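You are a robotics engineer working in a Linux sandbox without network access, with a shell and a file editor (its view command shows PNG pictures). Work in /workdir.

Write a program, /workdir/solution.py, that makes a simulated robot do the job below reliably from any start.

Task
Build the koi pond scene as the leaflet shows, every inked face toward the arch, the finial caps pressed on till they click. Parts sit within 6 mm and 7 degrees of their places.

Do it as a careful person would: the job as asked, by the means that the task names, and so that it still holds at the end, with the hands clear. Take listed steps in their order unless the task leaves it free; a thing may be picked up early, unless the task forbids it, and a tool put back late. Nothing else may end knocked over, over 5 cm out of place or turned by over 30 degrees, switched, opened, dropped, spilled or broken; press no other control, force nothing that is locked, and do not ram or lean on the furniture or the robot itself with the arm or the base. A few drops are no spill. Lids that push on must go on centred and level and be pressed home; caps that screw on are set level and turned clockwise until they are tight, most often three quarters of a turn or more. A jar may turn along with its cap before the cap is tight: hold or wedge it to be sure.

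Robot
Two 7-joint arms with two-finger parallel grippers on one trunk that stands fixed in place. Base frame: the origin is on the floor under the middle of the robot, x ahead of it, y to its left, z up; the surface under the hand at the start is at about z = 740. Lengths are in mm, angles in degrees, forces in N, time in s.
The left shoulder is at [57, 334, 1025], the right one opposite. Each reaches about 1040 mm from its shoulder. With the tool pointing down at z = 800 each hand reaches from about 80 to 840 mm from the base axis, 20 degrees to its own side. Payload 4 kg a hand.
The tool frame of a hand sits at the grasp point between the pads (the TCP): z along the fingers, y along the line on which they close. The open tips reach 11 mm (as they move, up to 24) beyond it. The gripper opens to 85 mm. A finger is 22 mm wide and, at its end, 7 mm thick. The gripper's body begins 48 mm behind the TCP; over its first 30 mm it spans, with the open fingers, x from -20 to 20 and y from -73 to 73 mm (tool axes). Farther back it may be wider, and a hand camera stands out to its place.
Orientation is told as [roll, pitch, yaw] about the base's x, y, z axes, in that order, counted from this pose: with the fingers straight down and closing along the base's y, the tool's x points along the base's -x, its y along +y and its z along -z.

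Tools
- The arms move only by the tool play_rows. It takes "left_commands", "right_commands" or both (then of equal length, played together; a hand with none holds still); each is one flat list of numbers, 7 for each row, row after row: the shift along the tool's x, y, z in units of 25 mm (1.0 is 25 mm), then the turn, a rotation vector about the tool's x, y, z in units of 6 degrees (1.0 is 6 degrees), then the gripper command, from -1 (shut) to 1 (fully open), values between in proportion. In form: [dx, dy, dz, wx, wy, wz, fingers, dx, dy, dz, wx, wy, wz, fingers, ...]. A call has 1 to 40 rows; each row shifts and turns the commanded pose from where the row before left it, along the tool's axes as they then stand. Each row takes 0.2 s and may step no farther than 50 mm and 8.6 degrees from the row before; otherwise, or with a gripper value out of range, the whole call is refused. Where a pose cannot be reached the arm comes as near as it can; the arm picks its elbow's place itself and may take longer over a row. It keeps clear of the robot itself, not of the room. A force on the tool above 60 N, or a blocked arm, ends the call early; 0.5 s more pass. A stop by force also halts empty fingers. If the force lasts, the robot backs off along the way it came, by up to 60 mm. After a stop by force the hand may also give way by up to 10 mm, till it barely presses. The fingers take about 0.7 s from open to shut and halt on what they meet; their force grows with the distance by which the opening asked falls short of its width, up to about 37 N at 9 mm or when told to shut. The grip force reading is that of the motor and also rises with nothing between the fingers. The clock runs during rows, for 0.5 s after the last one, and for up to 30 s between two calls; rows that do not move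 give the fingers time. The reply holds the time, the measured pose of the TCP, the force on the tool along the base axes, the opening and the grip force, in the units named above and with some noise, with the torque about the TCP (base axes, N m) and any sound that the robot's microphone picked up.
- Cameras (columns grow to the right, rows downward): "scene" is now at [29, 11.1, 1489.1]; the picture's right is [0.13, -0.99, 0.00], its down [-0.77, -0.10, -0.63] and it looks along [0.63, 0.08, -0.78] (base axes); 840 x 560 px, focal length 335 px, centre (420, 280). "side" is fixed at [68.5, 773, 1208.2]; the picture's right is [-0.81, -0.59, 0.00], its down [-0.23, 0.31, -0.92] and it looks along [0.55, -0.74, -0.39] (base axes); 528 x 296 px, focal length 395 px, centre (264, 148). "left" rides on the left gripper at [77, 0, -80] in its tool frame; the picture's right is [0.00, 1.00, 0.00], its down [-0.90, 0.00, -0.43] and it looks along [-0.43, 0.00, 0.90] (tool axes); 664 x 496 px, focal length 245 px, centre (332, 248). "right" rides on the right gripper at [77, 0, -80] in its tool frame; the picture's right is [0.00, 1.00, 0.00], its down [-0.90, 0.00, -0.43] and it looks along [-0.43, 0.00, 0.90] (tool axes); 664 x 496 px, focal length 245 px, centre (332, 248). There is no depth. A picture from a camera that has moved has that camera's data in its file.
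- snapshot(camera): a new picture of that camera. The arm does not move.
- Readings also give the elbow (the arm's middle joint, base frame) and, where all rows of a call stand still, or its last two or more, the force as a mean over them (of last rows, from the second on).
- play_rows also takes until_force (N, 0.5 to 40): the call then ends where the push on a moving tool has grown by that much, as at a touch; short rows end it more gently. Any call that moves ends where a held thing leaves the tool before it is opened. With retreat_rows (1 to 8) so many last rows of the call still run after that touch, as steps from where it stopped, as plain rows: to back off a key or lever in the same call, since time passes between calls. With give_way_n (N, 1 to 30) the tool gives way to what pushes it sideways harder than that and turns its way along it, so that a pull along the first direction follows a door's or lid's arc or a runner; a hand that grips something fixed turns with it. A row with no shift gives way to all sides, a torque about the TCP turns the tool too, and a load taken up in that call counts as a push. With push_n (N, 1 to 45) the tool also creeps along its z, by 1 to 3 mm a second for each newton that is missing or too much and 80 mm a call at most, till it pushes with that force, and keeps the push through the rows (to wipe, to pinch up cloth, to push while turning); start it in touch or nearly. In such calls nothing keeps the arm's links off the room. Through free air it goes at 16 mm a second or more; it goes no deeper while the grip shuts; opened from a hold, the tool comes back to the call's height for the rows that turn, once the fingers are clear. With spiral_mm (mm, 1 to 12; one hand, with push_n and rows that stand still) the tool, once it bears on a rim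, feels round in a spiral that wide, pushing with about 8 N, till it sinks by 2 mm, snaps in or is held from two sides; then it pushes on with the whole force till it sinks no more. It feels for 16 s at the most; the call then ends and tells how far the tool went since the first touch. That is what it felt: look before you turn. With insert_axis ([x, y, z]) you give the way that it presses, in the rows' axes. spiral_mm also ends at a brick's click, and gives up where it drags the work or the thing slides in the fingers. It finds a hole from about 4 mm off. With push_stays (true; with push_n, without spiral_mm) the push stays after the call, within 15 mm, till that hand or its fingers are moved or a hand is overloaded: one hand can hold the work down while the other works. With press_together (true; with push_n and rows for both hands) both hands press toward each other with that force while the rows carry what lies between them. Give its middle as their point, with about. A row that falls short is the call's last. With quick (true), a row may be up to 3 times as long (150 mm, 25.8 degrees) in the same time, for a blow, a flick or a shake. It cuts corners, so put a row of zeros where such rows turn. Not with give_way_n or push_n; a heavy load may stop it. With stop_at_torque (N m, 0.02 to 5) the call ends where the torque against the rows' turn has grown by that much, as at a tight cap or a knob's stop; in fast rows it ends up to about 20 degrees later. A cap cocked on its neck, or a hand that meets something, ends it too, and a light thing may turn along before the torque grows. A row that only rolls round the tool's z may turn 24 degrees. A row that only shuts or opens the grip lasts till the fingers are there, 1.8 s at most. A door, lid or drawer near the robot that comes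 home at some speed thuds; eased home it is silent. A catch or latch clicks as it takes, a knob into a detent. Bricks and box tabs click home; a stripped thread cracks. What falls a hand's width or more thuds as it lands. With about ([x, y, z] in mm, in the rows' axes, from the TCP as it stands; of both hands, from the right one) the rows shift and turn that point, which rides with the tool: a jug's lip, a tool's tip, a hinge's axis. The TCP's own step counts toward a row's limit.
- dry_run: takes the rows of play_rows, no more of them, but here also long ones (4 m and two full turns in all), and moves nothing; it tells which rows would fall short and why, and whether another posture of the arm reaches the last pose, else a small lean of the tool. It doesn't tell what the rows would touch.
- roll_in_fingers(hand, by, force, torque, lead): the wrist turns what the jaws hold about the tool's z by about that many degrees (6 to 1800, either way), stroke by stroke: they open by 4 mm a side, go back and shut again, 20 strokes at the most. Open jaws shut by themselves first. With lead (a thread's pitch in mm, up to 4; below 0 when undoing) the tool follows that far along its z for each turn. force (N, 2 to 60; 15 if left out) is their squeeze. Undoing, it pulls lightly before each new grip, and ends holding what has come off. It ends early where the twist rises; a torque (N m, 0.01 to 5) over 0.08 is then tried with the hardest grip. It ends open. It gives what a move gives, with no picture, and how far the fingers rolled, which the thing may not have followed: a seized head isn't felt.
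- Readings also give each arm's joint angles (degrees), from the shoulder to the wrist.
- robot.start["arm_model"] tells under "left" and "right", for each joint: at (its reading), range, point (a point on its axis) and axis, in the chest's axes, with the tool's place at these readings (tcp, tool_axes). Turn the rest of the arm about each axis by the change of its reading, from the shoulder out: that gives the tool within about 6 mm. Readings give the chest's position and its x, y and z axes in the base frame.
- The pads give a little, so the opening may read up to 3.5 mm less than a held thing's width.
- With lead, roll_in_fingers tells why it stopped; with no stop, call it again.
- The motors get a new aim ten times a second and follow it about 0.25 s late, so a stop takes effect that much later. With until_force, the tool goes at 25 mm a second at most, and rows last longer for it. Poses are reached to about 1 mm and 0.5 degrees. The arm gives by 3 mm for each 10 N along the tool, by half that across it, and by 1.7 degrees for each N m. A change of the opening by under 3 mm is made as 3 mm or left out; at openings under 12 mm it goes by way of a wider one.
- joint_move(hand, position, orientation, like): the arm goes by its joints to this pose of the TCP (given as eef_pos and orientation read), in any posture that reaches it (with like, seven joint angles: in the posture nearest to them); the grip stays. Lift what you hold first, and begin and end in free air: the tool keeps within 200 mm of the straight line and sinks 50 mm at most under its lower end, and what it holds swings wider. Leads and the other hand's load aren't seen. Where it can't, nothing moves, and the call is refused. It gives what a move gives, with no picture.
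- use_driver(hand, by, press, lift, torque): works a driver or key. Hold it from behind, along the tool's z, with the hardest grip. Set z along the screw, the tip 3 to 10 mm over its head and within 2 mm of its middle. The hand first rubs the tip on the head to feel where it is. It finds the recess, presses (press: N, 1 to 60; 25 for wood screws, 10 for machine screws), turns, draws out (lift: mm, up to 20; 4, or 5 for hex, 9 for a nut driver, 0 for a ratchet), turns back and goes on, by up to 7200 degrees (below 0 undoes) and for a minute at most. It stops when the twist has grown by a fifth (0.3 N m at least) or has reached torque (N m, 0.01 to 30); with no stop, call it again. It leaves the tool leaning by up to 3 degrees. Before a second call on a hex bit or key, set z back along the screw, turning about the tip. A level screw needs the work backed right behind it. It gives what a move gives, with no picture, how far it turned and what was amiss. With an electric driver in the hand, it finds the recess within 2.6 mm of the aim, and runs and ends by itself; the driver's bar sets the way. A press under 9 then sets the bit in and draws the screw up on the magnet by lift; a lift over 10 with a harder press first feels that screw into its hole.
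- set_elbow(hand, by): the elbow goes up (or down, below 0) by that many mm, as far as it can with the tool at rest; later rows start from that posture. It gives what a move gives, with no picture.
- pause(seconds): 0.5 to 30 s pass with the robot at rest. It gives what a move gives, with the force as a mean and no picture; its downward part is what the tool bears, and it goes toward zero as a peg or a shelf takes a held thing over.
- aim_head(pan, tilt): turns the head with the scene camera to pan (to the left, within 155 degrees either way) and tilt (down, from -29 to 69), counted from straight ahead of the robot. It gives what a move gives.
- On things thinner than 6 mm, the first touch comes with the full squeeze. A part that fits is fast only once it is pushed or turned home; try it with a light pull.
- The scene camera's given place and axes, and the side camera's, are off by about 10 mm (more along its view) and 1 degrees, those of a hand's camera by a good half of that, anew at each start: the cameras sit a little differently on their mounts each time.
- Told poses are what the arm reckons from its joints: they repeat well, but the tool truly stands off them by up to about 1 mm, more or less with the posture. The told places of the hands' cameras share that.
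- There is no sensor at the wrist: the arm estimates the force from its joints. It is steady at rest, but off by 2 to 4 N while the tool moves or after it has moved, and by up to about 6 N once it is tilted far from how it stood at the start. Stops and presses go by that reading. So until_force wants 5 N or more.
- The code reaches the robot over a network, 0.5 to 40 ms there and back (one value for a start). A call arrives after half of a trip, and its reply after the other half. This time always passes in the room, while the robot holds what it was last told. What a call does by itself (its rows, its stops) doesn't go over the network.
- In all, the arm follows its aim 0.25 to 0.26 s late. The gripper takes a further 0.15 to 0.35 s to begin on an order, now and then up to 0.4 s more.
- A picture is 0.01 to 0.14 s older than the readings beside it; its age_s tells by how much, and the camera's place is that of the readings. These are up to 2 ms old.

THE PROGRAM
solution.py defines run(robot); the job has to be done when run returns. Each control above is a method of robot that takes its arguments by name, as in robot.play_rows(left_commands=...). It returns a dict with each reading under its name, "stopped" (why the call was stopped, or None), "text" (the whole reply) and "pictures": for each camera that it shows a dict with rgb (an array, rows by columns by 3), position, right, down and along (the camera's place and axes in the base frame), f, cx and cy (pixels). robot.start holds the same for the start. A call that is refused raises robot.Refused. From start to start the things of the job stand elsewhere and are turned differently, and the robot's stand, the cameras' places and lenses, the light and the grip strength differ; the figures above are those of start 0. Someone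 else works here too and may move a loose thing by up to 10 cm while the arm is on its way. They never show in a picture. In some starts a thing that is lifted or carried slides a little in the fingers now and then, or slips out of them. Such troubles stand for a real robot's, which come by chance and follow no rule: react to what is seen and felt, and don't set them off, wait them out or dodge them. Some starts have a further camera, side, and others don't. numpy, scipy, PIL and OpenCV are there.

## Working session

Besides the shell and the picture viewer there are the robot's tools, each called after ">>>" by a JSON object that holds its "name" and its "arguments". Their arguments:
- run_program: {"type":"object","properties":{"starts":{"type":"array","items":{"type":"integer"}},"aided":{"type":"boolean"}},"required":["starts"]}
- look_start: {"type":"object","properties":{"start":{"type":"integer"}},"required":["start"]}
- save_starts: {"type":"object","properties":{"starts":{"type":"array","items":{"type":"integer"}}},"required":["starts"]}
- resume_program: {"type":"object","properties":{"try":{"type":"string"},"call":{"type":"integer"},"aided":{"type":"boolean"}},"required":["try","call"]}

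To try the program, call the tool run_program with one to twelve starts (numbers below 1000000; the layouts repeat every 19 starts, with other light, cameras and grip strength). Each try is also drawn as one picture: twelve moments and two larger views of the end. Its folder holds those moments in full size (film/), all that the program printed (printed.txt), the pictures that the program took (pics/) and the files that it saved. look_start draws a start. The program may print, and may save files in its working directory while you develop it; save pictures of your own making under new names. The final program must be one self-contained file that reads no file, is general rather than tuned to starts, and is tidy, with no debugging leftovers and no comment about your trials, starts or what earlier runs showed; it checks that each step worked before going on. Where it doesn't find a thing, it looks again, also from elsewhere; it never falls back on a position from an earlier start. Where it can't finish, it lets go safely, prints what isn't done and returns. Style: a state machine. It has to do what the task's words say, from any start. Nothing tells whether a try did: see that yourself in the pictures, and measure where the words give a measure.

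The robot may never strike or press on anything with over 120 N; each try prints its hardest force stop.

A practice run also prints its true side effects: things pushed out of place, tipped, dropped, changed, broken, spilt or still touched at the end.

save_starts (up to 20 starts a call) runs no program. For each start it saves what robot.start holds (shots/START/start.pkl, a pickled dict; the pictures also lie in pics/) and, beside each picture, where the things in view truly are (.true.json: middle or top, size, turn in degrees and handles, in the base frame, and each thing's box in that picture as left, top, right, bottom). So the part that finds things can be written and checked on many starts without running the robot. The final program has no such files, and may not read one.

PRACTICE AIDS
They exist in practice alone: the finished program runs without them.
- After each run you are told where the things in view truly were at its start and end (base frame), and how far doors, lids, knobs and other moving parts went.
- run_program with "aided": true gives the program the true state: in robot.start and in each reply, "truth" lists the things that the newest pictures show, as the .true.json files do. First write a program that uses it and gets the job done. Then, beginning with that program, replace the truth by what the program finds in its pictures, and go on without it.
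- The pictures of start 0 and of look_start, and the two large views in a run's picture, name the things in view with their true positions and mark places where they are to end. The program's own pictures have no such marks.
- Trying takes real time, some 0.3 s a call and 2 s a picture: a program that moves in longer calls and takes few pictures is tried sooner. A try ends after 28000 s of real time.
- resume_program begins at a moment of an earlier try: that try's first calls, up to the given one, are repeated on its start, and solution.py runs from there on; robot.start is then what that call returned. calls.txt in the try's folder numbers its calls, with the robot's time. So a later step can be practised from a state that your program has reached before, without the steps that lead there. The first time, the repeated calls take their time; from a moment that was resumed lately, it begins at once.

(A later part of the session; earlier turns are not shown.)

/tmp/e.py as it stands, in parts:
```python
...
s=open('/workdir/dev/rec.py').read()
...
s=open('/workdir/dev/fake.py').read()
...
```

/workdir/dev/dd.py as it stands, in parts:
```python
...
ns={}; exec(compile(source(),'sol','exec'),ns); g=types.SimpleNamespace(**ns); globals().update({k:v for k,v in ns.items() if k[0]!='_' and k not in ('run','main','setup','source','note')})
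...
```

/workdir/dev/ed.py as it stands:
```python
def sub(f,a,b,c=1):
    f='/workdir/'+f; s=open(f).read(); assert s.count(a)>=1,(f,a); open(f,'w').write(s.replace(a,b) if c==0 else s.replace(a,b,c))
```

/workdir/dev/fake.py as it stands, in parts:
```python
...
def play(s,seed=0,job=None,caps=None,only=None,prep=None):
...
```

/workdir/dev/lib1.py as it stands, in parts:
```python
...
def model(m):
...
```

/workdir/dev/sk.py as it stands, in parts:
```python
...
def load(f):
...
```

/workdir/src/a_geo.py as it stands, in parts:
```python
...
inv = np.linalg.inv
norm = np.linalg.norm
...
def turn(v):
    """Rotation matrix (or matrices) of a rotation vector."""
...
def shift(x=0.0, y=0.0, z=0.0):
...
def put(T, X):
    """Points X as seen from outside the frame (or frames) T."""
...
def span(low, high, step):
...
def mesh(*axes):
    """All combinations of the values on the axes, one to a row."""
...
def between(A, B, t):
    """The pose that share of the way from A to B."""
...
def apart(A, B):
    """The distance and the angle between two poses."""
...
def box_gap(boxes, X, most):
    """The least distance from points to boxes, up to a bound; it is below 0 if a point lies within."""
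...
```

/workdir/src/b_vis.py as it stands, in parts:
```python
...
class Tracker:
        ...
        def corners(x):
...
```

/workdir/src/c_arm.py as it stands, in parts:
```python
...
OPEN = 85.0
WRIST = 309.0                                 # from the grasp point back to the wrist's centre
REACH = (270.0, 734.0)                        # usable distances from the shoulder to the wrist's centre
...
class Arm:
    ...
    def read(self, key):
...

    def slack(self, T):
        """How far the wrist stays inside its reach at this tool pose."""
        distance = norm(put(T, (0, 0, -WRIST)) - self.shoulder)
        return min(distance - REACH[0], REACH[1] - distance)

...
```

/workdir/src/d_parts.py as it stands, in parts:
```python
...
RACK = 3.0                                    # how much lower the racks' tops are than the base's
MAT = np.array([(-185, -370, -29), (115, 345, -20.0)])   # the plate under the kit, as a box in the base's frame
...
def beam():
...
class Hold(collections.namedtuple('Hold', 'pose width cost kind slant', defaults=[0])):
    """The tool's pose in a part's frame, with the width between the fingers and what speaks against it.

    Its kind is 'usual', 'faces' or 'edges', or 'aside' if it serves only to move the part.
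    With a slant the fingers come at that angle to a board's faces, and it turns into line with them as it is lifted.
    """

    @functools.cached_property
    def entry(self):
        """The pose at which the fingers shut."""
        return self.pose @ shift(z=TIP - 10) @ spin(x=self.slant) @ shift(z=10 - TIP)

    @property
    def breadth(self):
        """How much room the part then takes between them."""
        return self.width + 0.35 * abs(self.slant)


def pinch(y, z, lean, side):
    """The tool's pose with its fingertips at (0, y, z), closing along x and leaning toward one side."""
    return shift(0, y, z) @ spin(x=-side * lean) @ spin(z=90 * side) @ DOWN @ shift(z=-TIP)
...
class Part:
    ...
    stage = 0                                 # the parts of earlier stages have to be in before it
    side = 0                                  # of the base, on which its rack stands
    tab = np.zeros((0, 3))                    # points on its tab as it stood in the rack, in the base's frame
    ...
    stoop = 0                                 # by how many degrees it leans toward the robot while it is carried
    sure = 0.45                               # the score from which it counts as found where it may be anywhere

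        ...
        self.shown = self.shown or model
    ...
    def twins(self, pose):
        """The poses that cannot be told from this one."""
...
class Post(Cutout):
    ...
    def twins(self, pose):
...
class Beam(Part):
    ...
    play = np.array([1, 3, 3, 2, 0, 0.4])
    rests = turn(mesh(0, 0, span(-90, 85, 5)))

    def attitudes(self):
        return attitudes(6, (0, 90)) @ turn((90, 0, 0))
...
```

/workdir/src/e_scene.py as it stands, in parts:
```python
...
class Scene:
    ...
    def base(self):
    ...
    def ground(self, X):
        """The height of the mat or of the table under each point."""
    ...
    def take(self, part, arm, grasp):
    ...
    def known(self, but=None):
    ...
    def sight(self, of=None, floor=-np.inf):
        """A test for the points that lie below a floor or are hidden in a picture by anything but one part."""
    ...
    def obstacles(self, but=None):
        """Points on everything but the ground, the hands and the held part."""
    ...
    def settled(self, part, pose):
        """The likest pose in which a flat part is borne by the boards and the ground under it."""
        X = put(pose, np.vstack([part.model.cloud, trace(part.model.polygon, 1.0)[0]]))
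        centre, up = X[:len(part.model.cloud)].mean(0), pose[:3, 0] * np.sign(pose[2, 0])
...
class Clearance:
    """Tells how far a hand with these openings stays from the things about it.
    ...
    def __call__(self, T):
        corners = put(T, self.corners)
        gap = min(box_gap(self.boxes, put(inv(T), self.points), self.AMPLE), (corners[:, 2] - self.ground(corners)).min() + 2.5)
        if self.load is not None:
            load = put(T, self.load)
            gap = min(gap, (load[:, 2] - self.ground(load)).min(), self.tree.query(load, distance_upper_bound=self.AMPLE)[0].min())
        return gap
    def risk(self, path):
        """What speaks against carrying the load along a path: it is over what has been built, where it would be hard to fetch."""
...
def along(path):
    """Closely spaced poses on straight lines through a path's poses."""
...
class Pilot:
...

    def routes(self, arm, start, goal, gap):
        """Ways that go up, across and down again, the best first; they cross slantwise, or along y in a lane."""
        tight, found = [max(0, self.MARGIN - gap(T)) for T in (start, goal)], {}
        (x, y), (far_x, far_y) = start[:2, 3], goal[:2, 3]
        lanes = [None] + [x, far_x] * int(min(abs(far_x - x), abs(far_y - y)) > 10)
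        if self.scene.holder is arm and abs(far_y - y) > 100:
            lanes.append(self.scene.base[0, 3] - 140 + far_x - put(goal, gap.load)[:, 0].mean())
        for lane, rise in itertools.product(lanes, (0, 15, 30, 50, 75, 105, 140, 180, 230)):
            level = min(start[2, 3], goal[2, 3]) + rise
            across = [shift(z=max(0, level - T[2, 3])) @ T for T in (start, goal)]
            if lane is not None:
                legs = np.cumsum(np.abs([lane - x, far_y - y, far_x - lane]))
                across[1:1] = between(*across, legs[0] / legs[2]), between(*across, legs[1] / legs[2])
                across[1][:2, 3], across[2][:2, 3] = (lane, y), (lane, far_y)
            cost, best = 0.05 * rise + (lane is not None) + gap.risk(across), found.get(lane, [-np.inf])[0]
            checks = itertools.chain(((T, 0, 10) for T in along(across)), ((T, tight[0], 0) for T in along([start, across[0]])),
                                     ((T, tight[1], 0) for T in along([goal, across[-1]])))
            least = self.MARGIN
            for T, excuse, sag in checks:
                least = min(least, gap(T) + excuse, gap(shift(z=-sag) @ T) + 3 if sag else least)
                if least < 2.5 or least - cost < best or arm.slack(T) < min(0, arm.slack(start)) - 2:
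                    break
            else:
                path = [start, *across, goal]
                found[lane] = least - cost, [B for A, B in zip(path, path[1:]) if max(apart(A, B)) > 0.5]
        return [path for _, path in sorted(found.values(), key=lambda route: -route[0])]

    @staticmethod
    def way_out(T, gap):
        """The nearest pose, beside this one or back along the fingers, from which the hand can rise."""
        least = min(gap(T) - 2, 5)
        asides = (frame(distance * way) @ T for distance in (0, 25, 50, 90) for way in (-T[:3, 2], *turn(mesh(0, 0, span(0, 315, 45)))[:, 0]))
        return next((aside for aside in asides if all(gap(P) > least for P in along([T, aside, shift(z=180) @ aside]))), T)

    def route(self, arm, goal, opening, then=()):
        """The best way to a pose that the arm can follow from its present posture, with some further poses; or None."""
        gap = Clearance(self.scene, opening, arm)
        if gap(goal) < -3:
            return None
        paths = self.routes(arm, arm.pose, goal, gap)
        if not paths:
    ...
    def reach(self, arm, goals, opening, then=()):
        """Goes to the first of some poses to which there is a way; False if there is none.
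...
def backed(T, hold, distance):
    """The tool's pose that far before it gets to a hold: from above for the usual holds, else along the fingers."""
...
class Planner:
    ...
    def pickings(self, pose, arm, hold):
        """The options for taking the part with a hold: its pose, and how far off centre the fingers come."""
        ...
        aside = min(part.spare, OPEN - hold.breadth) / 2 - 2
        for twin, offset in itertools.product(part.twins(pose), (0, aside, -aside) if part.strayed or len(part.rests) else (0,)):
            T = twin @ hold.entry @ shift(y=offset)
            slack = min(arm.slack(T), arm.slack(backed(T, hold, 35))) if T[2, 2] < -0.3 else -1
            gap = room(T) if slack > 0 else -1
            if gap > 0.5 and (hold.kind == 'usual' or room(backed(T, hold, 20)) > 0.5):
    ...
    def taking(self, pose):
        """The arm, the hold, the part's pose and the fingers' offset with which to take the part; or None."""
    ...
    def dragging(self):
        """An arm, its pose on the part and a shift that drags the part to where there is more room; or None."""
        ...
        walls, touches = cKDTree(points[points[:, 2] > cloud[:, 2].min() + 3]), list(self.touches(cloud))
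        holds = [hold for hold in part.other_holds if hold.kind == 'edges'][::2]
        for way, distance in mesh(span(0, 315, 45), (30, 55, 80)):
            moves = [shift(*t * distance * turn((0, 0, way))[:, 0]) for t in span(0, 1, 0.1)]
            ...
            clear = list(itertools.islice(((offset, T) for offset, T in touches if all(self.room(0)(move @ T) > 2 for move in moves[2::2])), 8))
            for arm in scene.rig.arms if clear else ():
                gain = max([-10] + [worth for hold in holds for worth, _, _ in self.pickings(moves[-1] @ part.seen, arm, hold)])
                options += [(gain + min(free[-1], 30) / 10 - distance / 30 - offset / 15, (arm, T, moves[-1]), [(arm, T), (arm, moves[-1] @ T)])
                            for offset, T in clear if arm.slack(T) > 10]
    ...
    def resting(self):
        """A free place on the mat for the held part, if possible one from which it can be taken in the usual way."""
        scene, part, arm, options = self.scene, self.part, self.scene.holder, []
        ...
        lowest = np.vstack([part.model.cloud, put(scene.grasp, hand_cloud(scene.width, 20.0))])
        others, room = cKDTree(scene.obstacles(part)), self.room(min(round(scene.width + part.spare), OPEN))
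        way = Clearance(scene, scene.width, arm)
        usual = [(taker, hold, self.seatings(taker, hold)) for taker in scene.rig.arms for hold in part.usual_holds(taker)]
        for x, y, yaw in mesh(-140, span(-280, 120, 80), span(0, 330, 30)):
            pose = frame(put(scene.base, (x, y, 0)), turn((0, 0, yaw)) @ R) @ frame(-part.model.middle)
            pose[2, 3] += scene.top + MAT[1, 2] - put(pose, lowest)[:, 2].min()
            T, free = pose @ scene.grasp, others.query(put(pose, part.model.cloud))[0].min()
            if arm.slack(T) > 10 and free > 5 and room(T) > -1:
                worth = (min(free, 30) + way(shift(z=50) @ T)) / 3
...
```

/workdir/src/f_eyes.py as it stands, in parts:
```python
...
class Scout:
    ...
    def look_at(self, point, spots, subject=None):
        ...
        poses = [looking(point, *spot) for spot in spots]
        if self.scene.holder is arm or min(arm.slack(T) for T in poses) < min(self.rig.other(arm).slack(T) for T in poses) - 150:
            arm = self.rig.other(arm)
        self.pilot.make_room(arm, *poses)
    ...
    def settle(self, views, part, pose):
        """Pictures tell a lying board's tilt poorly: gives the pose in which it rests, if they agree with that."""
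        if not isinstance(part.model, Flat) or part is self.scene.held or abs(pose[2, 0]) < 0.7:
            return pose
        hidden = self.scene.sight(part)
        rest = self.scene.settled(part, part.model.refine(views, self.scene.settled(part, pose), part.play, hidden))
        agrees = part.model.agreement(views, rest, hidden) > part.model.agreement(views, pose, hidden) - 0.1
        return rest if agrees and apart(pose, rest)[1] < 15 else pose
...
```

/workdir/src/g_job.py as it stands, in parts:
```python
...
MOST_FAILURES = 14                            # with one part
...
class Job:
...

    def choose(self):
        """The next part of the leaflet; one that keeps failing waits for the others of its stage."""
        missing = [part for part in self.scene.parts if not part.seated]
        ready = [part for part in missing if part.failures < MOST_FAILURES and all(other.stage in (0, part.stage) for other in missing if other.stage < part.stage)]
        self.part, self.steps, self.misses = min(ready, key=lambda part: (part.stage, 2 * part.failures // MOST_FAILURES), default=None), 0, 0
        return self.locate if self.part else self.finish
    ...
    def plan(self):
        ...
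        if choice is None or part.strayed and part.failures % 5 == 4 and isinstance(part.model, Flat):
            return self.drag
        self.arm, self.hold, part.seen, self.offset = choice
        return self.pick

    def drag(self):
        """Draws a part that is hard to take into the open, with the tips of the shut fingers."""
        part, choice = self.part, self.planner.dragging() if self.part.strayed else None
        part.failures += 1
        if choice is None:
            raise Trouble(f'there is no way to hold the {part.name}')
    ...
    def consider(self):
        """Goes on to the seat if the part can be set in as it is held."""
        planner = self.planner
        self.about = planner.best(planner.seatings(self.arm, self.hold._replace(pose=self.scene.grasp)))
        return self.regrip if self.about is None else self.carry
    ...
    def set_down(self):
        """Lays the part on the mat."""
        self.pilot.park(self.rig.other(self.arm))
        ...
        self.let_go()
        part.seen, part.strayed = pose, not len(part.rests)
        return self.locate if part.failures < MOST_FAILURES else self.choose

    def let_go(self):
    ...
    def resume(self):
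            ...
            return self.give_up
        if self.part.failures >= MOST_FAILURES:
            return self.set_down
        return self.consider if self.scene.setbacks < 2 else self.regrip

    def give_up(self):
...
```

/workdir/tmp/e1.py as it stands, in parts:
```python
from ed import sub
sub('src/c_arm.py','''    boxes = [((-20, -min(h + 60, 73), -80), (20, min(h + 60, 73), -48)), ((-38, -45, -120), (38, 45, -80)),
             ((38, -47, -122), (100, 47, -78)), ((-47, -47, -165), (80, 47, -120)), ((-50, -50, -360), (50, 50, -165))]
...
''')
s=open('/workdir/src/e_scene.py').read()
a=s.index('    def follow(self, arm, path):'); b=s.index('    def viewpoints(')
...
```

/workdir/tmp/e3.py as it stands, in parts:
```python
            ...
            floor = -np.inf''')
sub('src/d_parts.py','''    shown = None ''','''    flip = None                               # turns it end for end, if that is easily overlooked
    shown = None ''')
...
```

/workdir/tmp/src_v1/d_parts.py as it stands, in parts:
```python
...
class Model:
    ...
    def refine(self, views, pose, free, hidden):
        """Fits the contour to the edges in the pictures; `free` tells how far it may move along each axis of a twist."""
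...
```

```bash
cd /workdir/dev; cat > /tmp/e2.py <<'EOF'
from ed import sub
sub('src/e_scene.py', '''        corners = put(T, self.corners)
        gap = min(box_gap(self.boxes, put(inv(T), self.points), self.AMPLE), (corners[:, 2] - self.ground(corners)).min() + 2.5)
''', '''        corners = put(T, self.corners)
        gap = (corners[:, 2] - self.ground(corners)).min() + 2.5
        if gap > -5:
            gap = min(gap, box_gap(self.boxes, put(inv(T), self.points), self.AMPLE))
''')
sub('src/e_scene.py', '''        """The likest pose in which a flat part is borne by the boards and the ground under it."""
''', '''        """The likest pose in which a lying board is borne by what is under it; any other part stays as it is."""
        if not isinstance(part.model, Flat) or abs(pose[2, 0]) < 0.7:
            return pose
''')
sub('src/f_eyes.py', '''        if not isinstance(part.model, Flat) or part is self.scene.held or abs(pose[2, 0]) < 0.7:
            return pose
        hidden = self.scene.sight(part)
        rest = self.scene.settled(part, part.model.refine(views, self.scene.settled(part, pose), part.play, hidden))
''', '''        rest, hidden = self.scene.settled(part, pose), self.scene.sight(part)
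        if rest is pose or part is self.scene.held:
            return pose
        rest = self.scene.settled(part, part.model.refine(views, rest, part.play, hidden))
''')
sub('src/e_scene.py', '''        for twin, offset in itertools.product(part.twins(pose), (0, aside, -aside) if part.strayed or len(part.rests) else (0,)):
            T = twin @ hold.entry @ shift(y=offset)
            slack = min(arm.slack(T), arm.slack(backed(T, hold, 35))) if T[2, 2] < -0.3 else -1
''', '''        twins = [twin for twin in part.twins(pose) if twin[2] @ hold.entry[:, 2] < -0.3]
        for twin, offset in itertools.product(twins, (0, aside, -aside) if part.strayed or len(part.rests) else (0,)):
            T = twin @ hold.entry @ shift(y=offset)
            slack = min(arm.slack(T), arm.slack(backed(T, hold, 35)))
''')
sub('src/e_scene.py', '''        holds = [hold for hold in part.other_holds if hold.kind == 'edges'][::2]
        for way, distance in mesh(span(0, 315, 45), (30, 55, 80)):''', '''        slanted = [hold for hold in part.other_holds if hold.slant]
        holds = [hold for hold in part.other_holds if hold.kind == 'edges'][::2] + slanted[::len(slanted) // 300 * 2 + 1]
        for way, distance in mesh(span(0, 315, 45), (30, 55, 80, 120)):''')
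sub('src/e_scene.py', '''            for arm in scene.rig.arms if clear else ():
                gain = max([-10] + [worth for hold in holds for worth, _, _ in self.pickings(moves[-1] @ part.seen, arm, hold)])
''', '''            rest = scene.settled(part, moves[-1] @ part.seen)
            gain = max([-10] + [worth for arm in scene.rig.arms if clear for hold in holds for worth, _, _ in self.pickings(rest, arm, hold)])
            for arm in scene.rig.arms:
''')
# laying the beam aside
sub('src/e_scene.py', '''        """A free place on the mat for the held part, if possible one from which it can be taken in the usual way."""''',
 '''        """A free place for the held part, if possible one from which it can be taken in the usual way."""''')
sub('src/e_scene.py', '''        others, room = cKDTree(scene.obstacles(part)), self.room(min(round(scene.width + part.spare), OPEN))
        way = Clearance(scene, scene.width, arm)
''', '''        points, room = scene.obstacles(part), self.room(min(round(scene.width + part.spare), OPEN))
        others = {z: cKDTree(points[points[:, 2] > scene.top + z + 1]) for z in (MAT[1, 2], -RACK)}
        way = Clearance(scene, scene.width, arm)
''')
sub('src/e_scene.py', '''        for x, y, yaw in mesh(-140, span(-280, 120, 80), span(0, 330, 30)):
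''', '''        for (x, y, z), yaw in itertools.product(part.lay_bys, span(0, 330, 30)):
''')
sub('src/e_scene.py', '''            pose[2, 3] += scene.top + MAT[1, 2] - put(pose, lowest)[:, 2].min()
            T, free = pose @ scene.grasp, others.query(put(pose, part.model.cloud))[0].min()
''', '''            pose[2, 3] += scene.top + z - put(pose, lowest)[:, 2].min()
            T, free = pose @ scene.grasp, others[z].query(put(pose, part.model.cloud))[0].min()
''')
sub('src/d_parts.py', '''    sure = 0.45  ''', '''    lay_bys = mesh(-140, span(-280, 120, 80), MAT[1, 2])   # where it may be laid down, in the base's frame
    sure = 0.45  ''')
sub('src/d_parts.py', '''    rests = turn(mesh(0, 0, span(-90, 85, 5)))
''', '''    rests = turn(mesh(0, 0, span(-90, 85, 5)))
    lay_bys = np.vstack([mesh(span(-60, 60, 60), 255, -RACK), mesh(-165, span(-240, -120, 60), MAT[1, 2])])
''')
sub('src/g_job.py', '''    def choose(self):
        """The next part of the leaflet; one that keeps failing waits for the others of its stage."""
        missing = [part for part in self.scene.parts if not part.seated]
        ready = [part for part in missing if part.failures < MOST_FAILURES and all(other.stage in (0, part.stage) for other in missing if other.stage < part.stage)]
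        self.part, self.steps, self.misses = min(ready, key''', '''    def choose(self):
        """The next part of the leaflet; one that keeps failing waits for the others of its stage."""
        self.part, self.steps, self.misses = min(self.ready, key''')
sub('src/g_job.py', '''    @property
    def seat(self):''', '''    @property
    def ready(self):
        """The missing parts that can be set in now and have not been given up."""
        missing = [part for part in self.scene.parts if not part.seated]
        return [part for part in missing if part.failures < MOST_FAILURES and not any(0 < other.stage < part.stage for other in missing)]

    @property
    def seat(self):''')
sub('src/g_job.py', '''            return self.drag
        self.arm, self.hold, part.seen, self.offset = choice
        return self.pick
''', '''            return self.make_way
        self.arm, self.hold, part.seen, self.offset = choice
        return self.pick

    def make_way(self):
        """Turns to the beam, which is then laid aside, if it lies close to a part that is hard to take."""
        part = self.part
        part.failures += 1
        cloud = cKDTree(put(part.seen, part.model.cloud))
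        for other, pose in self.scene.known(but=part):
            if isinstance(other, Beam) and not other.seated and other.failures < 4 and cloud.query(put(pose, other.model.cloud))[0].min() < 28:
                self.part, self.steps, self.misses = other, 0, 0
                return self.locate
        return self.drag
''')
sub('src/g_job.py', '''        part, choice = self.part, self.planner.dragging() if self.part.strayed else None
        part.failures += 1
''', '''        part, choice = self.part, self.planner.dragging() if self.part.strayed else None
''')
sub('src/g_job.py', '''        planner = self.planner
        self.about = planner''', '''        if self.part not in self.ready:
            return self.set_down
        planner = self.planner
        self.about = planner''')
sub('src/g_job.py', '''        """Lays the part on the mat."""''', '''        """Lays the part down in a free place."""''')
sub('src/g_job.py', '''        part.seen, part.strayed = pose, not len(part.rests)
        return self.locate if part.failures < MOST_FAILURES else self.choose
''', '''        part.seen, part.strayed = pose, not isinstance(part, Cap)
        return self.locate if part in self.ready else self.choose
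''')
sub('src/g_job.py', '''        if self.part.failures >= MOST_FAILURES:
            return self.set_down
        return self.consider if self.scene.setbacks < 2 else self.regrip
''', '''        return self.consider if self.scene.setbacks < 2 or self.part not in self.ready else self.regrip
''')
EOF
PYTHONPATH=.:$PYTHONPATH python /tmp/e2.py; grep -n "HOLES\|SOCKETS\|BASE_SIZE" ../src/b_vis.py | head; cat > t16.py <<'EOF'
from sk import *
import cProfile,pstats
for f in sys.argv[1:]:
    job,views,d=load(f); part=job.part; P=job.scout.settle(views,part,d['found'][0]); part.seen=P; part.failures=0; pl=job.planner; t0=time.time(); part.other_holds; t1=time.time()
    c=pl.taking(P); t2=time.time(); dr=job.planner.dragging(); t3=time.time()
    print(f,part.name,ns['rel'](P).round(),'holds %.1fs taking %.1fs drag %.1fs'%(t1-t0,t2-t1,t3-t2), c and (c[0].name,c[1].kind,c[1].slant,round(c[1].width),c[3],ns['rel'](c[2]@c[1].entry@shift(z=24))[:3].round(),(c[2]@c[1].entry)[:3,2].round(2)), dr and (dr[0].name,dr[2][:2,3].round()),flush=True)
EOF
export OMP_NUM_THREADS=1 OPENBLAS_NUM_THREADS=1; (python t16.py 029_start6/seek229_11.pkl 029_start6/seek536_16.pkl 029_start6/seek597_17.pkl &  python t16.py 029_start6/seek1116_25.pkl 029_start6/seek1046_23.pkl 026_start8/seek870_25.pkl 026_start8/seek906_26.pkl; wait)
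```

```text
76:BASE_SIZE = np.array([188.0, 230.0, 20.0])
77:SOCKETS = [(-76.0, 99.0), (-76.0, -99.0)]
78:HOLES = ([((4 - row) * PITCH, 0.0, 3.7, 121.2) for row in range(0, 9, 2)]
80:         + [(x, y, 14.8, 14.8) for x, y in SOCKETS])
86:    for k, (x, y, dx, dy) in enumerate(HOLES):
99:    return (N + t * np.cross(N, (0, 0, 1))) * BASE_SIZE / 2, N
109:    for x, y, dx, dy in HOLES:
206:        border[facing, 2] = -BASE_SIZE[2]
259:            mat = view.pick(view.project(put(self.base, border + 12 * out - (0, 0, BASE_SIZE[2])))[None])[0]
029_start6/seek229_11.pkl sky [151. 175.  -2.  -1. -87.   1.] holds 4.4s taking 18.7s drag 26.7s ('right', 'faces', -28, 3, -6.5, array([ 46., 137.,  -1.]), array([ 0.86, -0.01, -0.51])) ('left', array([ 21., -21.]))
029_start6/seek1116_25.pkl green wave [-100.   24.   -1.    0. -118.   -0.] holds 2.7s taking 11.4s drag 43.5s None ('right', array([-39., -39.]))
029_start6/seek536_16.pkl sky [157. 238.  -2.   1. -90.   1.] holds 4.6s taking 10.6s drag 22.6s ('left', 'faces', 28, 3, 6.5, array([151., 308.,  -6.]), array([ 0.24, -0.85, -0.47])) ('left', array([ 0., 30.]))
029_start6/seek1046_23.pkl green wave [-62.  26.   2.  -0. -90.  -0.] holds 2.8s taking 8.0s drag 31.2s ('left', 'edges', 0, 37, 0, array([-80., 106.,   2.]), array([-0.,  0., -1.])) ('right', array([-21., -21.]))
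026_start8/seek870_25.pkl green wave [-56.   9.   2. 126.  -2. 126.] holds 2.8s taking 9.1s drag 16.1s None ('left', array([-57.,  57.]))
029_start6/seek597_17.pkl sky [162. 238.  -1.   0. -90.   0.] holds 4.6s taking 10.2s drag 26.2s ('left', 'faces', 28, 3, 6.5, array([141., 323.,  -6.]), array([ 0.63, -0.62, -0.47])) ('left', array([ 0., 80.]))
026_start8/seek906_26.pkl left lily [ -89.   30.    5.    7. -121.   17.] holds 0.6s taking 7.9s drag 38.5s ('right', 'edges', 0, 44, 0, array([-109.,   23.,   -8.]), array([ 0.53, -0.  , -0.85])) ('left', array([-55.,   0.]))
```

```bash
cd /workdir/dev; cat > /tmp/e3.py <<'EOF'
from ed import sub
sub('src/d_parts.py', '''    lay_bys = np.vstack([mesh(span(-60, 60, 60), 255, -RACK), mesh(-165, span(-240, -120, 60), MAT[1, 2])])
''', '''    lay_bys = np.vstack([mesh((-50, 10), (-255, 255), -RACK), mesh(-170, (-120, -60, 0), MAT[1, 2])])
''')
EOF
PYTHONPATH=.:$PYTHONPATH python /tmp/e3.py; cat > t17.py <<'EOF'
from sk import *
for f in sys.argv[1:]:
    job,views,d=load(f); part=job.part; P=job.scout.settle(views,part,d['found'][0]); part.seen=P; part.failures=0; beam=job.scene.parts[15]; B=beam.seen; print(B is not None and ns['rel'](B).round())
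    if B is None: B=job.scene.base@shift(-147,0,-20)
    for dx in 0,-15,-25,-40,-60,-300:
        beam.seen=shift(dx)@B; c=job.planner.taking(P)
        print(dx, 'dist %.0f'%ns['cKDTree'](put(P,part.model.cloud)).query(put(beam.seen,beam.model.cloud))[0].min(), c and (c[0].name,c[1].kind,c[1].slant,round(c[1].width),c[3],ns['rel'](c[2]@c[1].entry@shift(z=24))[:3].round(),(c[2]@c[1].entry)[:3,2].round(2)),flush=True)
EOF
export OMP_NUM_THREADS=1 OPENBLAS_NUM_THREADS=1; (python t17.py 029_start6/seek1116_25.pkl > /tmp/a1 &  python t17.py 026_start8/seek906_26.pkl > /tmp/a2; wait); cat /tmp/a1 /tmp/a2
```

```text
[-146.   -1.  -20.    0.    0.    0.]
0 dist 4 None
-15 dist 18 None
-25 dist 28 ('right', 'edges', 0, 50, 6.5, array([-109.,   23.,   -8.]), array([ 0.46,  0.  , -0.89]))
-40 dist 43 ('right', 'edges', 0, 50, 6.5, array([-109.,   26.,   -8.]), array([ 0.46,  0.  , -0.89]))
-60 dist 63 ('right', 'edges', 0, 50, 6.5, array([-109.,   26.,   -8.]), array([ 0.46,  0.  , -0.89]))
-300 dist 303 ('right', 'edges', 0, 50, 6.5, array([-109.,   26.,   -8.]), array([ 0.46,  0.  , -0.89]))
False
0 dist 10 ('right', 'edges', 0, 16, 0, array([-76.,  34.,  15.]), array([ 0.53, -0.  , -0.85]))
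-15 dist 24 ('right', 'edges', 0, 44, 0, array([-109.,   23.,   -8.]), array([ 0.53, -0.  , -0.85]))
-25 dist 34 ('right', 'edges', 0, 44, 0, array([-109.,   23.,   -8.]), array([ 0.53, -0.  , -0.85]))
-40 dist 49 ('right', 'edges', 0, 44, 0, array([-109.,   23.,   -8.]), array([ 0.53, -0.  , -0.85]))
-60 dist 69 ('right', 'edges', 0, 44, 0, array([-109.,   23.,   -8.]), array([ 0.53, -0.  , -0.85]))
-300 dist 309 ('right', 'edges', 0, 44, 0, array([-109.,   23.,   -8.]), array([ 0.53, -0.  , -0.85]))
```

```bash
cd /workdir/dev; sed -n 74,82p ../src/b_vis.py; cat > t18.py <<'EOF'
from fake import *
def prep(ns,T,B,F):
    P=ns['Pilot']; old=P.route
    def route(self,arm,goal,opening,then=()):
        t0=time.time(); r=old(self,arm,goal,opening,then); s=self.scene
        if r is not None and s.holder is arm:
            gap=ns['Clearance'](s,opening,arm)
            out=[]
            for Q in [arm.pose]+list(r):
                X=ns['put'](ns['inv'](s.base)@Q@ns['inv'](s.grasp),s.held.model.cloud); out.append('(%.0f %.0f %.0f)'%(*X.mean(0)[:2],X[:,2].min()))
            path=[arm.pose]+list(r)
            print('%-11s'%s.held.name,' '.join(out),'gaps',[round(min(gap(T) for T in ns['along']([A,Bb]))) for A,Bb in zip(path,path[1:])],'%.1fs'%(time.time()-t0),file=sys.stderr)
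        return r
    P.route=route
play(int(sys.argv[1]),0,prep=prep)
EOF
export OMP_NUM_THREADS=1 OPENBLAS_NUM_THREADS=1; (python t18.py 0 > /tmp/a1 2>&1 &  python t18.py 12 > /tmp/a2 2>&1; wait); cat /tmp/a1; tail -1 /tmp/a2
```

```text
PITCH = 19.0                                  # between the rows of slots; row 0 is at the back
BASE_SIZE = np.array([188.0, 230.0, 20.0])
SOCKETS = [(-76.0, 99.0), (-76.0, -99.0)]
HOLES = ([((4 - row) * PITCH, 0.0, 3.7, 121.2) for row in range(0, 9, 2)]
         + [((4 - row) * PITCH, s * y, 3.7, 17.2) for row, y in ((1, 60), (3, 32), (5, 50), (7, 26)) for s in (1, -1)]
         + [(x, y, 14.8, 14.8) for x, y in SOCKETS])


left reed   (85 -336 5) (85 -336 80) (57 -336 80) (57 60 80) (57 60 14) gaps [8, 30, 18, 14] 1.6s
right reed  (85 -176 5) (85 -176 35) (57 -60 35) (57 -60 14) gaps [8, 22, 14] 1.1s
sky         (90 255 5) (90 255 20) (81 0 20) (81 0 14) gaps [8, 20, 14] 1.0s
blue wave   (25 255 5) (25 255 80) (38 -0 80) (38 -0 14) gaps [8, 16, 3] 2.7s
orange koi  (10 -335 5) (10 -335 110) (19 32 110) (19 32 14) gaps [8, 30, 14] 1.0s
white koi   (10 -165 5) (10 -165 35) (19 -32 35) (19 -32 14) gaps [8, 16, 14] 0.9s
teal wave   (-35 255 5) (0 0 14) gaps [3] 2.9s
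yellow koi  (10 -250 5) (10 -250 35) (-19 -250 35) (-19 50 35) (-19 50 14) gaps [8, 30, 16, 14] 2.7s
red koi     (-65 -335 5) (-65 -335 35) (-19 -335 35) (-19 -50 35) (-19 -50 14) gaps [8, 30, 16, 14] 2.3s
green wave  (-95 255 5) (-95 255 55) (-38 0 55) (-38 0 14) gaps [8, 16, 14] 2.4s
left lily   (-65 -250 5) (-65 -250 35) (-140 -250 35) (-140 26 35) (-57 26 35) (-57 26 14) gaps [8, 30, 30, 16, 14] 0.9s
right lily  (-65 -170 5) (-65 -170 35) (-57 -26 35) (-57 -26 14) gaps [8, 16, 14] 0.7s
pebbles     (-155 255 5) (-155 255 35) (-76 -0 35) (-76 -0 14) gaps [8, 16, 14] 1.8s
left post   (85 -282 5) (85 -282 35) (-140 -282 35) (-140 99 35) (-76 99 35) (-76 99 14) gaps [8, 30, 30, 22, 12] 1.7s
right post  (85 -228 5) (85 -228 35) (-76 -99 35) (-76 -99 14) gaps [8, 24, 13] 1.2s
beam        (-156 -9 2) (-156 -9 182) (-76 0 182) (-76 0 154) gaps [22, 30, 14] 0.5s
left cap    (-106 -245 2) (-106 -245 182) (-135 -246 180) (-138 99 188) (-76 99 193) (-76 99 154) gaps [8, 30, 30, 30, 16] 3.1s
right cap   (-166 -193 2) (-166 -193 182) (-158 -106 177) (-76 -99 189) (-76 -99 154) gaps [22, 30, 30, 16] 3.2s
0 0 t 703 real 85 swings 1 noroute 1 | The scene is built. |  []
12 0 t 771 real 178 swings 6 noroute 96 | the right lily is out of reach. | the pebbles is out of reach. | there is no way to the seat of the pebbles. | The scene is built. |  []
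```

```bash
cd /workdir/dev; cat > /tmp/e4.py <<'EOF'
from ed import sub
s=open('/workdir/src/e_scene.py').read()
a=s.index('    def routes(self'); b=s.index('    @staticmethod\n    def way_out')
new='''    def routes(self, arm, start, goal, gap):
        """Ways that go up, across and down again, the best first; they cross slantwise, or along y in a lane. Loads stay low."""
        tight, found = [max(0, self.MARGIN - gap(T)) for T in (start, goal)], {}
        (x, y), (far_x, far_y), loaded = start[:2, 3], goal[:2, 3], self.scene.holder is arm
        lanes = [None] + [x, far_x] * int(min(abs(far_x - x), abs(far_y - y)) > 10)
        if loaded and abs(far_y - y) > 100:
            lanes += [x - 37, x - 50, far_x - 22, self.scene.base[0, 3] - 140 + far_x - put(goal, gap.load)[:, 0].mean()]
        for rise, lane in itertools.product((0, 15, 30, 50, 75, 105, 140, 180, 230), lanes):
            level, cost = min(start[2, 3], goal[2, 3]) + rise, (0.12 if loaded else 0.05) * rise
            across = [shift(z=max(0, level - T[2, 3])) @ T for T in (start, goal)]
            legs = [(across, 0, 10)]
            if lane is not None:
                lengths = np.cumsum(np.abs([lane - x, far_y - y, far_x - lane]))
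                across[1:1] = between(*across, lengths[0] / lengths[2]), between(*across, lengths[1] / lengths[2])
                across[1][:2, 3], across[2][:2, 3] = (lane, y), (lane, far_y)
                legs = [(across[1:3], 0, 10), (across[:2], tight[0] * loaded, 10), (across[2:], tight[1] * loaded, 10)]
                cost += 1 + (abs(lane - x) + abs(lane - far_x) - abs(far_x - x)) / 50
            limit = min([found.get(lane, [np.inf])[0]] + [total + 10 for total, _ in found.values()])
            cost += gap.risk(across) if cost < limit else 0
            cost += self.crowding(arm, gap, legs + [([start, across[0]], tight[0], 0), ([goal, across[-1]], tight[1], 0)], limit - cost)
            if cost < limit:
                path = [start, *across, goal]
                found[lane] = cost, [B for A, B in zip(path, path[1:]) if max(apart(A, B)) > 0.5]
        return [path for _, path in sorted(found.values(), key=lambda route: route[0])]

    def crowding(self, arm, gap, legs, limit):
        """What speaks against a way for passing close to things; endless if that is over a limit or the way is blocked.

        Each leg has the closeness that is excused because of a tight end, and how far the arm may sag on it.
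        """
        least, slack = self.MARGIN, min(0, arm.slack(legs[-2][0][0])) - 2
        for path, excuse, sag in legs:
            for T in along(path):
                room = min(gap(T), gap(shift(z=-sag) @ T) + 3) if sag else gap(T)
                least = min(least, room + excuse * (room > 2.5 or not sag))
                if least < 2.5 or (self.MARGIN - least) ** 2 / 6 >= limit or arm.slack(T) < slack:
                    return np.inf
        return (self.MARGIN - least) ** 2 / 6

'''
open('/workdir/src/e_scene.py','w').write(s[:a]+new+s[b:])
EOF
PYTHONPATH=.:$PYTHONPATH python /tmp/e4.py; export OMP_NUM_THREADS=1 OPENBLAS_NUM_THREADS=1; (python t18.py 0 > /tmp/a1 2>&1 &  python t18.py 12 > /tmp/a2 2>&1; wait); cat /tmp/a1; cat /tmp/a2
```

```text
left reed   (85 -336 5) (85 -336 55) (35 -336 55) (35 60 55) (57 60 55) (57 60 14) gaps [8, 22, 19, 30, 14] 2.0s
right reed  (85 -176 5) (85 -176 20) (57 -60 20) (57 -60 14) gaps [8, 16, 14] 0.9s
sky         (90 255 5) (90 255 20) (81 0 20) (81 0 14) gaps [8, 20, 14] 1.0s
blue wave   (25 255 5) (25 255 20) (25 -0 20) (38 -0 20) (38 -0 14) gaps [8, 16, 3, 3] 2.7s
orange koi  (10 -335 5) (10 -335 20) (-27 -335 20) (-27 32 20) (19 32 20) (19 32 14) gaps [8, 23, 20, 16, 14] 2.0s
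white koi   (10 -165 5) (10 -165 20) (19 -32 20) (19 -32 14) gaps [8, 16, 14] 1.0s
teal wave   (-35 255 5) (-35 255 20) (-35 0 20) (0 0 20) (0 0 14) gaps [8, 20, 3, 3] 2.8s
yellow koi  (10 -250 5) (10 -250 20) (-19 -250 20) (-19 50 20) (-19 50 14) gaps [8, 19, 16, 14] 2.6s
red koi     (-65 -335 5) (-65 -335 20) (-19 -335 20) (-19 -50 20) (-19 -50 14) gaps [8, 23, 16, 14] 2.0s
green wave  (-95 255 5) (-95 255 20) (-60 255 20) (-60 0 20) (-38 0 20) (-38 0 14) gaps [8, 23, 20, 14, 14] 2.7s
left lily   (-65 -250 5) (-65 -250 20) (-102 -250 20) (-102 26 20) (-57 26 20) (-57 26 14) gaps [8, 21, 21, 16, 14] 1.5s
right lily  (-65 -170 5) (-65 -170 20) (-57 -26 20) (-57 -26 14) gaps [8, 16, 14] 1.2s
pebbles     (-155 255 5) (-155 255 20) (-76 -0 20) (-76 -0 14) gaps [8, 16, 14] 2.1s
left post   (85 -282 5) (85 -282 20) (-140 -282 20) (-140 99 20) (-76 99 20) (-76 99 14) gaps [8, 23, 24, 14, 12] 1.6s
right post  (85 -228 5) (85 -228 20) (-76 -99 20) (-76 -99 14) gaps [8, 16, 13] 1.2s
beam        (-156 -9 2) (-156 -9 182) (-76 0 182) (-76 0 154) gaps [22, 30, 14] 0.5s
left cap    (-106 -245 2) (-155 -247 14) (-157 99 124) (-76 99 154) gaps [8, 7, 8] 5.5s
right cap   (-166 -193 2) (-166 -193 182) (-158 -106 177) (-76 -99 189) (-76 -99 154) gaps [22, 30, 30, 16] 2.7s
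0 0 t 700 real 82 swings 1 noroute 1 | The scene is built. |  []
left reed   (85 -336 5) (85 -336 55) (48 -336 55) (48 60 55) (57 60 55) (57 60 14) gaps [8, 30, 19, 30, 14] 1.8s
right reed  (85 -175 5) (85 -175 20) (57 -60 20) (57 -60 14) gaps [8, 20, 14] 0.9s
sky         (90 255 5) (90 255 20) (81 0 20) (81 0 14) gaps [8, 20, 14] 1.0s
blue wave   (25 255 5) (25 255 20) (25 -0 20) (38 -0 20) (38 -0 14) gaps [8, 16, 3, 3] 2.7s
orange koi  (10 -335 5) (10 -335 20) (-27 -335 20) (-27 32 20) (19 32 20) (19 32 14) gaps [8, 23, 20, 16, 14] 1.9s
white koi   (10 -165 5) (10 -165 20) (19 -32 20) (19 -32 14) gaps [8, 16, 14] 0.9s
teal wave   (-35 255 5) (-35 255 20) (0 0 20) (0 0 14) gaps [8, 12, 10] 2.6s
yellow koi  (10 -250 5) (10 -250 20) (-19 -250 20) (-19 50 20) (-19 50 14) gaps [8, 19, 16, 14] 2.6s
red koi     (-65 -335 5) (-65 -335 20) (-19 -335 20) (-19 -50 20) (-19 -50 14) gaps [8, 23, 16, 14] 2.0s
green wave  (-95 255 5) (-95 255 20) (-60 255 20) (-60 0 20) (-38 0 20) (-38 0 14) gaps [8, 23, 20, 14, 14] 2.7s
left lily   (-65 -250 5) (-65 -250 20) (-102 -250 20) (-102 26 20) (-57 26 20) (-57 26 14) gaps [8, 23, 21, 16, 14] 1.4s
right lily  (-65 -170 5) (-65 -170 20) (-57 -26 20) (-57 -26 14) gaps [8, 16, 14] 0.9s
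pebbles     (-155 255 5) (-155 255 110) (-90 255 122) (-90 -227 211) gaps [8, 30, 19] 2.4s
pebbles     (-34 -253 211) (-86 -0 40) (-76 -0 29) (-76 -0 14) gaps [18, 16, 14] 2.5s
left post   (85 -282 5) (85 -282 20) (-98 -282 20) (-98 99 20) (-76 99 20) (-76 99 14) gaps [8, 23, 14, 14, 12] 2.1s
right post  (85 -228 5) (85 -228 20) (-76 -99 20) (-76 -99 14) gaps [8, 16, 13] 1.4s
beam        (-153 18 1) (-153 18 181) (-76 0 182) (-76 0 154) gaps [21, 30, 14] 1.4s
left cap    (-161 -181 1) (-161 -181 181) (-160 102 181) (-76 99 189) (-76 99 154) gaps [3, 23, 30, 16] 5.7s
right cap   (-163 -259 2) (-163 -259 182) (-76 -99 184) (-76 -99 154) gaps [9, 30, 16] 6.6s
12 0 t 766 real 169 swings 6 noroute 96 | the right lily is out of reach. | the pebbles is out of reach. | there is no way to the seat of the pebbles. | The scene is built. |  []
```

```bash
cd /workdir/dev; cat > /tmp/e5.py <<'EOF'
from ed import sub
sub('src/e_scene.py', '''        for rise, lane in itertools.product((0, 15, 30, 50, 75, 105, 140, 180, 230), lanes):
            level, cost = min(start[2, 3], goal[2, 3]) + rise, (0.12 if loaded else 0.05) * rise
''', '''        low, high = sorted((start[2, 3], goal[2, 3]))
        for level, lane in itertools.product(sorted([*low + np.array([0, 15, 30, 50, 75, 105, 140, 180, 230]), high + 8]), lanes):
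            cost = 0.03 * (level - low) + (0.09 if loaded else 0.02) * max(level - high, 0)
''')
EOF
PYTHONPATH=.:$PYTHONPATH python /tmp/e5.py; grep -n "LOCATE right lily" -A70 ../tmp/f12_0/notes.txt | sed 's/ | ELBOW [a-z]*//g' | cut -c1-190 | grep -v "match\|  look" | head -120
```

```text
350: 474  460.8 LOCATE right lily  real 52
353- 479  464.8 PLAN right lily  real 53
354- 479  464.8   plan right usual w 3.0 off 0 tips [ 0.  0. 27.] z [ 0.    0.07 -1.  ] part [ -65. -170.   -3.    0.    0.    0.]
355- 479  464.8 PICK right lily  real 53
356- 479  464.8     no route left [-117.11  330.    320.  ] slack 171
357- 479  464.8     no route left [-100.28  330.    320.  ] slack 142
358- 479  464.8     no route left [-105.25  330.    320.  ] slack 151
359- 479  464.8     no route left [-110.29  330.    320.  ] slack 160
360- 479  464.8     no route left [-117.11  330.    320.  ] slack 171
361- 480  464.8     no route left [-121.1 -170.   260. ] slack 163
362- 481  464.8     no route left [-121.1 -170.   260. ] slack 155
363- 482  464.8     no route left [-121.1 -170.   260. ] slack 148
364- 483  464.8     no route left [-121.1 -170.   260. ] slack 138
365- 483  464.8     no route right [ -65.   -171.67   69.94] slack 141
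366- 483  464.8     no route left [-117.11  330.    320.  ] slack 171
367- 483  464.8     no route left [-100.28  330.    320.  ] slack 142
368- 483  464.8     no route left [-105.25  330.    320.  ] slack 151
369- 483  464.8     no route left [-110.29  330.    320.  ] slack 160
370- 483  464.8     no route left [-117.11  330.    320.  ] slack 171
371- 484  464.8     no route left [-121.1 -170.   260. ] slack 163
372- 485  464.8     no route left [-121.1 -170.   260. ] slack 155
373- 486  464.8     no route left [-121.1 -170.   260. ] slack 148
374- 487  464.8     no route left [-121.1 -170.   260. ] slack 138
375- 492  478.3     joint_move right {} None [] F [0. 0. 0.] op 12.5 z 1089.0 q [-60  -8 -40 104  -8  79  36]
376- 492  478.3     no route right [ -65.   -171.67   69.94] slack 141
377- 492  478.3 RECOVER right lily the right lily is out of reach  real 58
378- 492  478.3 REORIENT right lily  real 58
380- 499  487.8   FOLLOW False [465.  50. 769.   0.]
381: 499  487.8 LOCATE right lily  real 59
382- 499  487.8     no route left [-121.1  -170.    119.35] slack 221
383- 499  487.8     no route left [ -99.89 -170.     98.14] slack 219
384- 499  487.8     no route left [-142.32 -170.    140.57] slack 221
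385- 499  487.8     no route left [-135.34 -170.    110.51] slack 219
386- 499  487.8     no route left [-105.78 -170.    126.13] slack 192
389- 505  494.2 PLAN right lily  real 68
390- 505  494.2   plan right faces w 3.0 off 0 tips [ 0.   -0.38 34.  ] z [ 0.  0. -1.] part [ -65. -170.   -3.    0.    0.    0.]
391- 505  494.2 PICK right lily  real 76
392- 510  502.3     play_rows right {'until_force': 12} None [] F [0. 0. 0.] op 20.0 z 824.0 q [ -11   82 -101  112   78   97  168]
393- 511  503.2     grip right 0 3.0 0.0
394- 512  504.5 CONSIDER right lily [  -8.  -144.    18.5   -0.     0.     0. ] real 76
395- 512  504.5   about 0
396- 512  504.5 CARRY right lily [  -8.  -144.    18.5   -0.     0.     0. ] real 76
397- 516  507.6 ALIGN right lily [ 0.   0.  27.5 -0.  -0.   0. ] real 77
401- 524  514.5   gauge slide [-0. -0. -0.  0.  0. -0.] at [-0.  -0.  27.5 -0.   0.   0. ]
402- 524  514.5 INSERT right lily [-0.  -0.  27.5 -0.   0.   0. ] real 79
403- 526  517.9     play_rows right {'until_force': 6} None [] F [0. 0. 0.] op 3.0 z 827.8 q [  9  83 -99  92  83  99 168]
406- 528  518.9   gauge slide [ 0. -0. -0.  0.  0. -0.] at [ 0.  -0.   0.8  0.   0.  -0. ]
407- 528  518.9 RELEASE right lily [ 0.  -0.   0.8  0.   0.  -0. ] real 79
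408- 529  519.8     grip right 12.5 12.5 0.0
409- 530  521.1 CHECK right lily  real 79
413- 532  522.1 LOCATE pebbles  real 79
414- 534  522.1     no route right [-211.1   255.    108.95] slack 72
415- 535  522.1     no route right [-189.89  255.     87.74] slack 73
416- 537  522.1     no route right [-232.32  255.    130.17] slack 70
417- 539  522.1     no route right [-225.34  255.    100.11] slack 83
420- 547  530.0 PLAN pebbles  real 85
421- 547  530.0   plan left usual w 3.0 off 0 tips [ 0. 62.  9.] z [ 0.   -0.41 -0.91] part [-155.  255.   -3.    0.    0.    0.]
422- 547  530.0 PICK pebbles  real 85
423- 547  530.0     no route left [-76.36 330.   320.  ] slack 87
424- 547  530.0     no route left [-87.78 330.   320.  ] slack 116
425- 547  530.0     no route left [-99.97 330.   320.  ] slack 141
426- 547  530.0     no route left [-117.11  330.    320.  ] slack 171
427- 548  530.0     no route left [-143.  -26.  260.] slack 143
428- 549  530.0     no route left [-143.  -26.  260.] slack 165
429- 550  530.0     no route left [-143.  -26.  260.] slack 187
430- 551  530.0     no route left [-143.  -26.  260.] slack 216
431- 551  530.0     no route right [-117.11 -430.    320.  ] slack 171
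432- 551  530.0     no route right [-114.11 -430.    320.  ] slack 166
433- 551  530.0     no route right [-115.01 -430.    320.  ] slack 167
434- 551  530.0     no route right [-115.91 -430.    320.  ] slack 169
435- 551  530.0     no route right [-117.11 -430.    320.  ] slack 171
436- 552  530.0     no route right [-195.78  255.    260.  ] slack 10
437- 553  530.0     no route right [-195.78  255.    260.  ] slack 9
438- 554  530.0     no route right [-195.78  255.    260.  ] slack 8
439- 555  530.0     no route right [-195.78  255.    260.  ] slack 7
440- 555  530.0     no route left [-155.    326.76   49.93] slack 43
441- 555  530.0     no route right [-117.11 -430.    320.  ] slack 171
442- 555  530.0     no route right [-114.11 -430.    320.  ] slack 166
443- 555  530.0     no route right [-115.01 -430.    320.  ] slack 167
444- 555  530.0     no route right [-115.91 -430.    320.  ] slack 169
445- 555  530.0     no route right [-117.11 -430.    320.  ] slack 171
446- 556  530.0     no route right [-195.78  255.    260.  ] slack 10
447- 557  530.0     no route right [-195.78  255.    260.  ] slack 9
448- 558  530.0     no route right [-195.78  255.    260.  ] slack 8
449- 559  530.0     no route right [-195.78  255.    260.  ] slack 7
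450- 559  530.0     no route left [-76.36 330.   320.  ] slack 87
451- 559  530.0     no route left [-87.78 330.   320.  ] slack 116
```

```bash
cd /workdir/dev; cat > /tmp/e6.py <<'EOF'
from ed import sub
sub('src/c_arm.py', '''    def slack(self, T):
        """How far the wrist stays inside its reach at this tool pose."""
        distance = norm(put(T, (0, 0, -WRIST)) - self.shoulder)
''', '''    def stretch(self, T):
        """How far the wrist is from the shoulder at this tool pose."""
        return norm(put(T, (0, 0, -WRIST)) - self.shoulder)

    def slack(self, T):
        """How far the wrist then stays inside its reach."""
        distance = self.stretch(T)
''')
sub('src/f_eyes.py', '''        if self.scene.holder is arm or min(arm.slack(T) for T in poses) < min(self.rig.other(arm).slack(T) for T in poses) - 150:
''', '''        own, other = (max(map(one.stretch, poses)) for one in (arm, self.rig.other(arm)))
        if self.scene.holder is arm or own > max(REACH[1] - 30, other + 120):
''')
EOF
PYTHONPATH=.:$PYTHONPATH python /tmp/e6.py; export OMP_NUM_THREADS=1 OPENBLAS_NUM_THREADS=1; (timeout 560 python fake.py 12,4,17,11,14 > /tmp/a1 2>&1 &  timeout 560 python fake.py 9,10,3,15,6 > /tmp/a2 2>&1; wait); cat /tmp/a1; cat /tmp/a2
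```

```text
12 0 t 742 real 124 swings 5 noroute 10 | The scene is built. |  []
4 0 t 823 real 128 swings 7 noroute 23 | The scene is built. |  []
17 0 t 776 real 122 swings 7 noroute 22 | The scene is built. |  []
9 0 t 873 real 153 swings 2 noroute 23 | The scene is built. |  []
10 0 t 941 real 179 swings 4 noroute 25 | the fingers met something at the beam. | the fingers met something at the beam. | The scene is built. |  []
3 0 t 765 real 131 swings 2 noroute 6 | The scene is built. |  []
```

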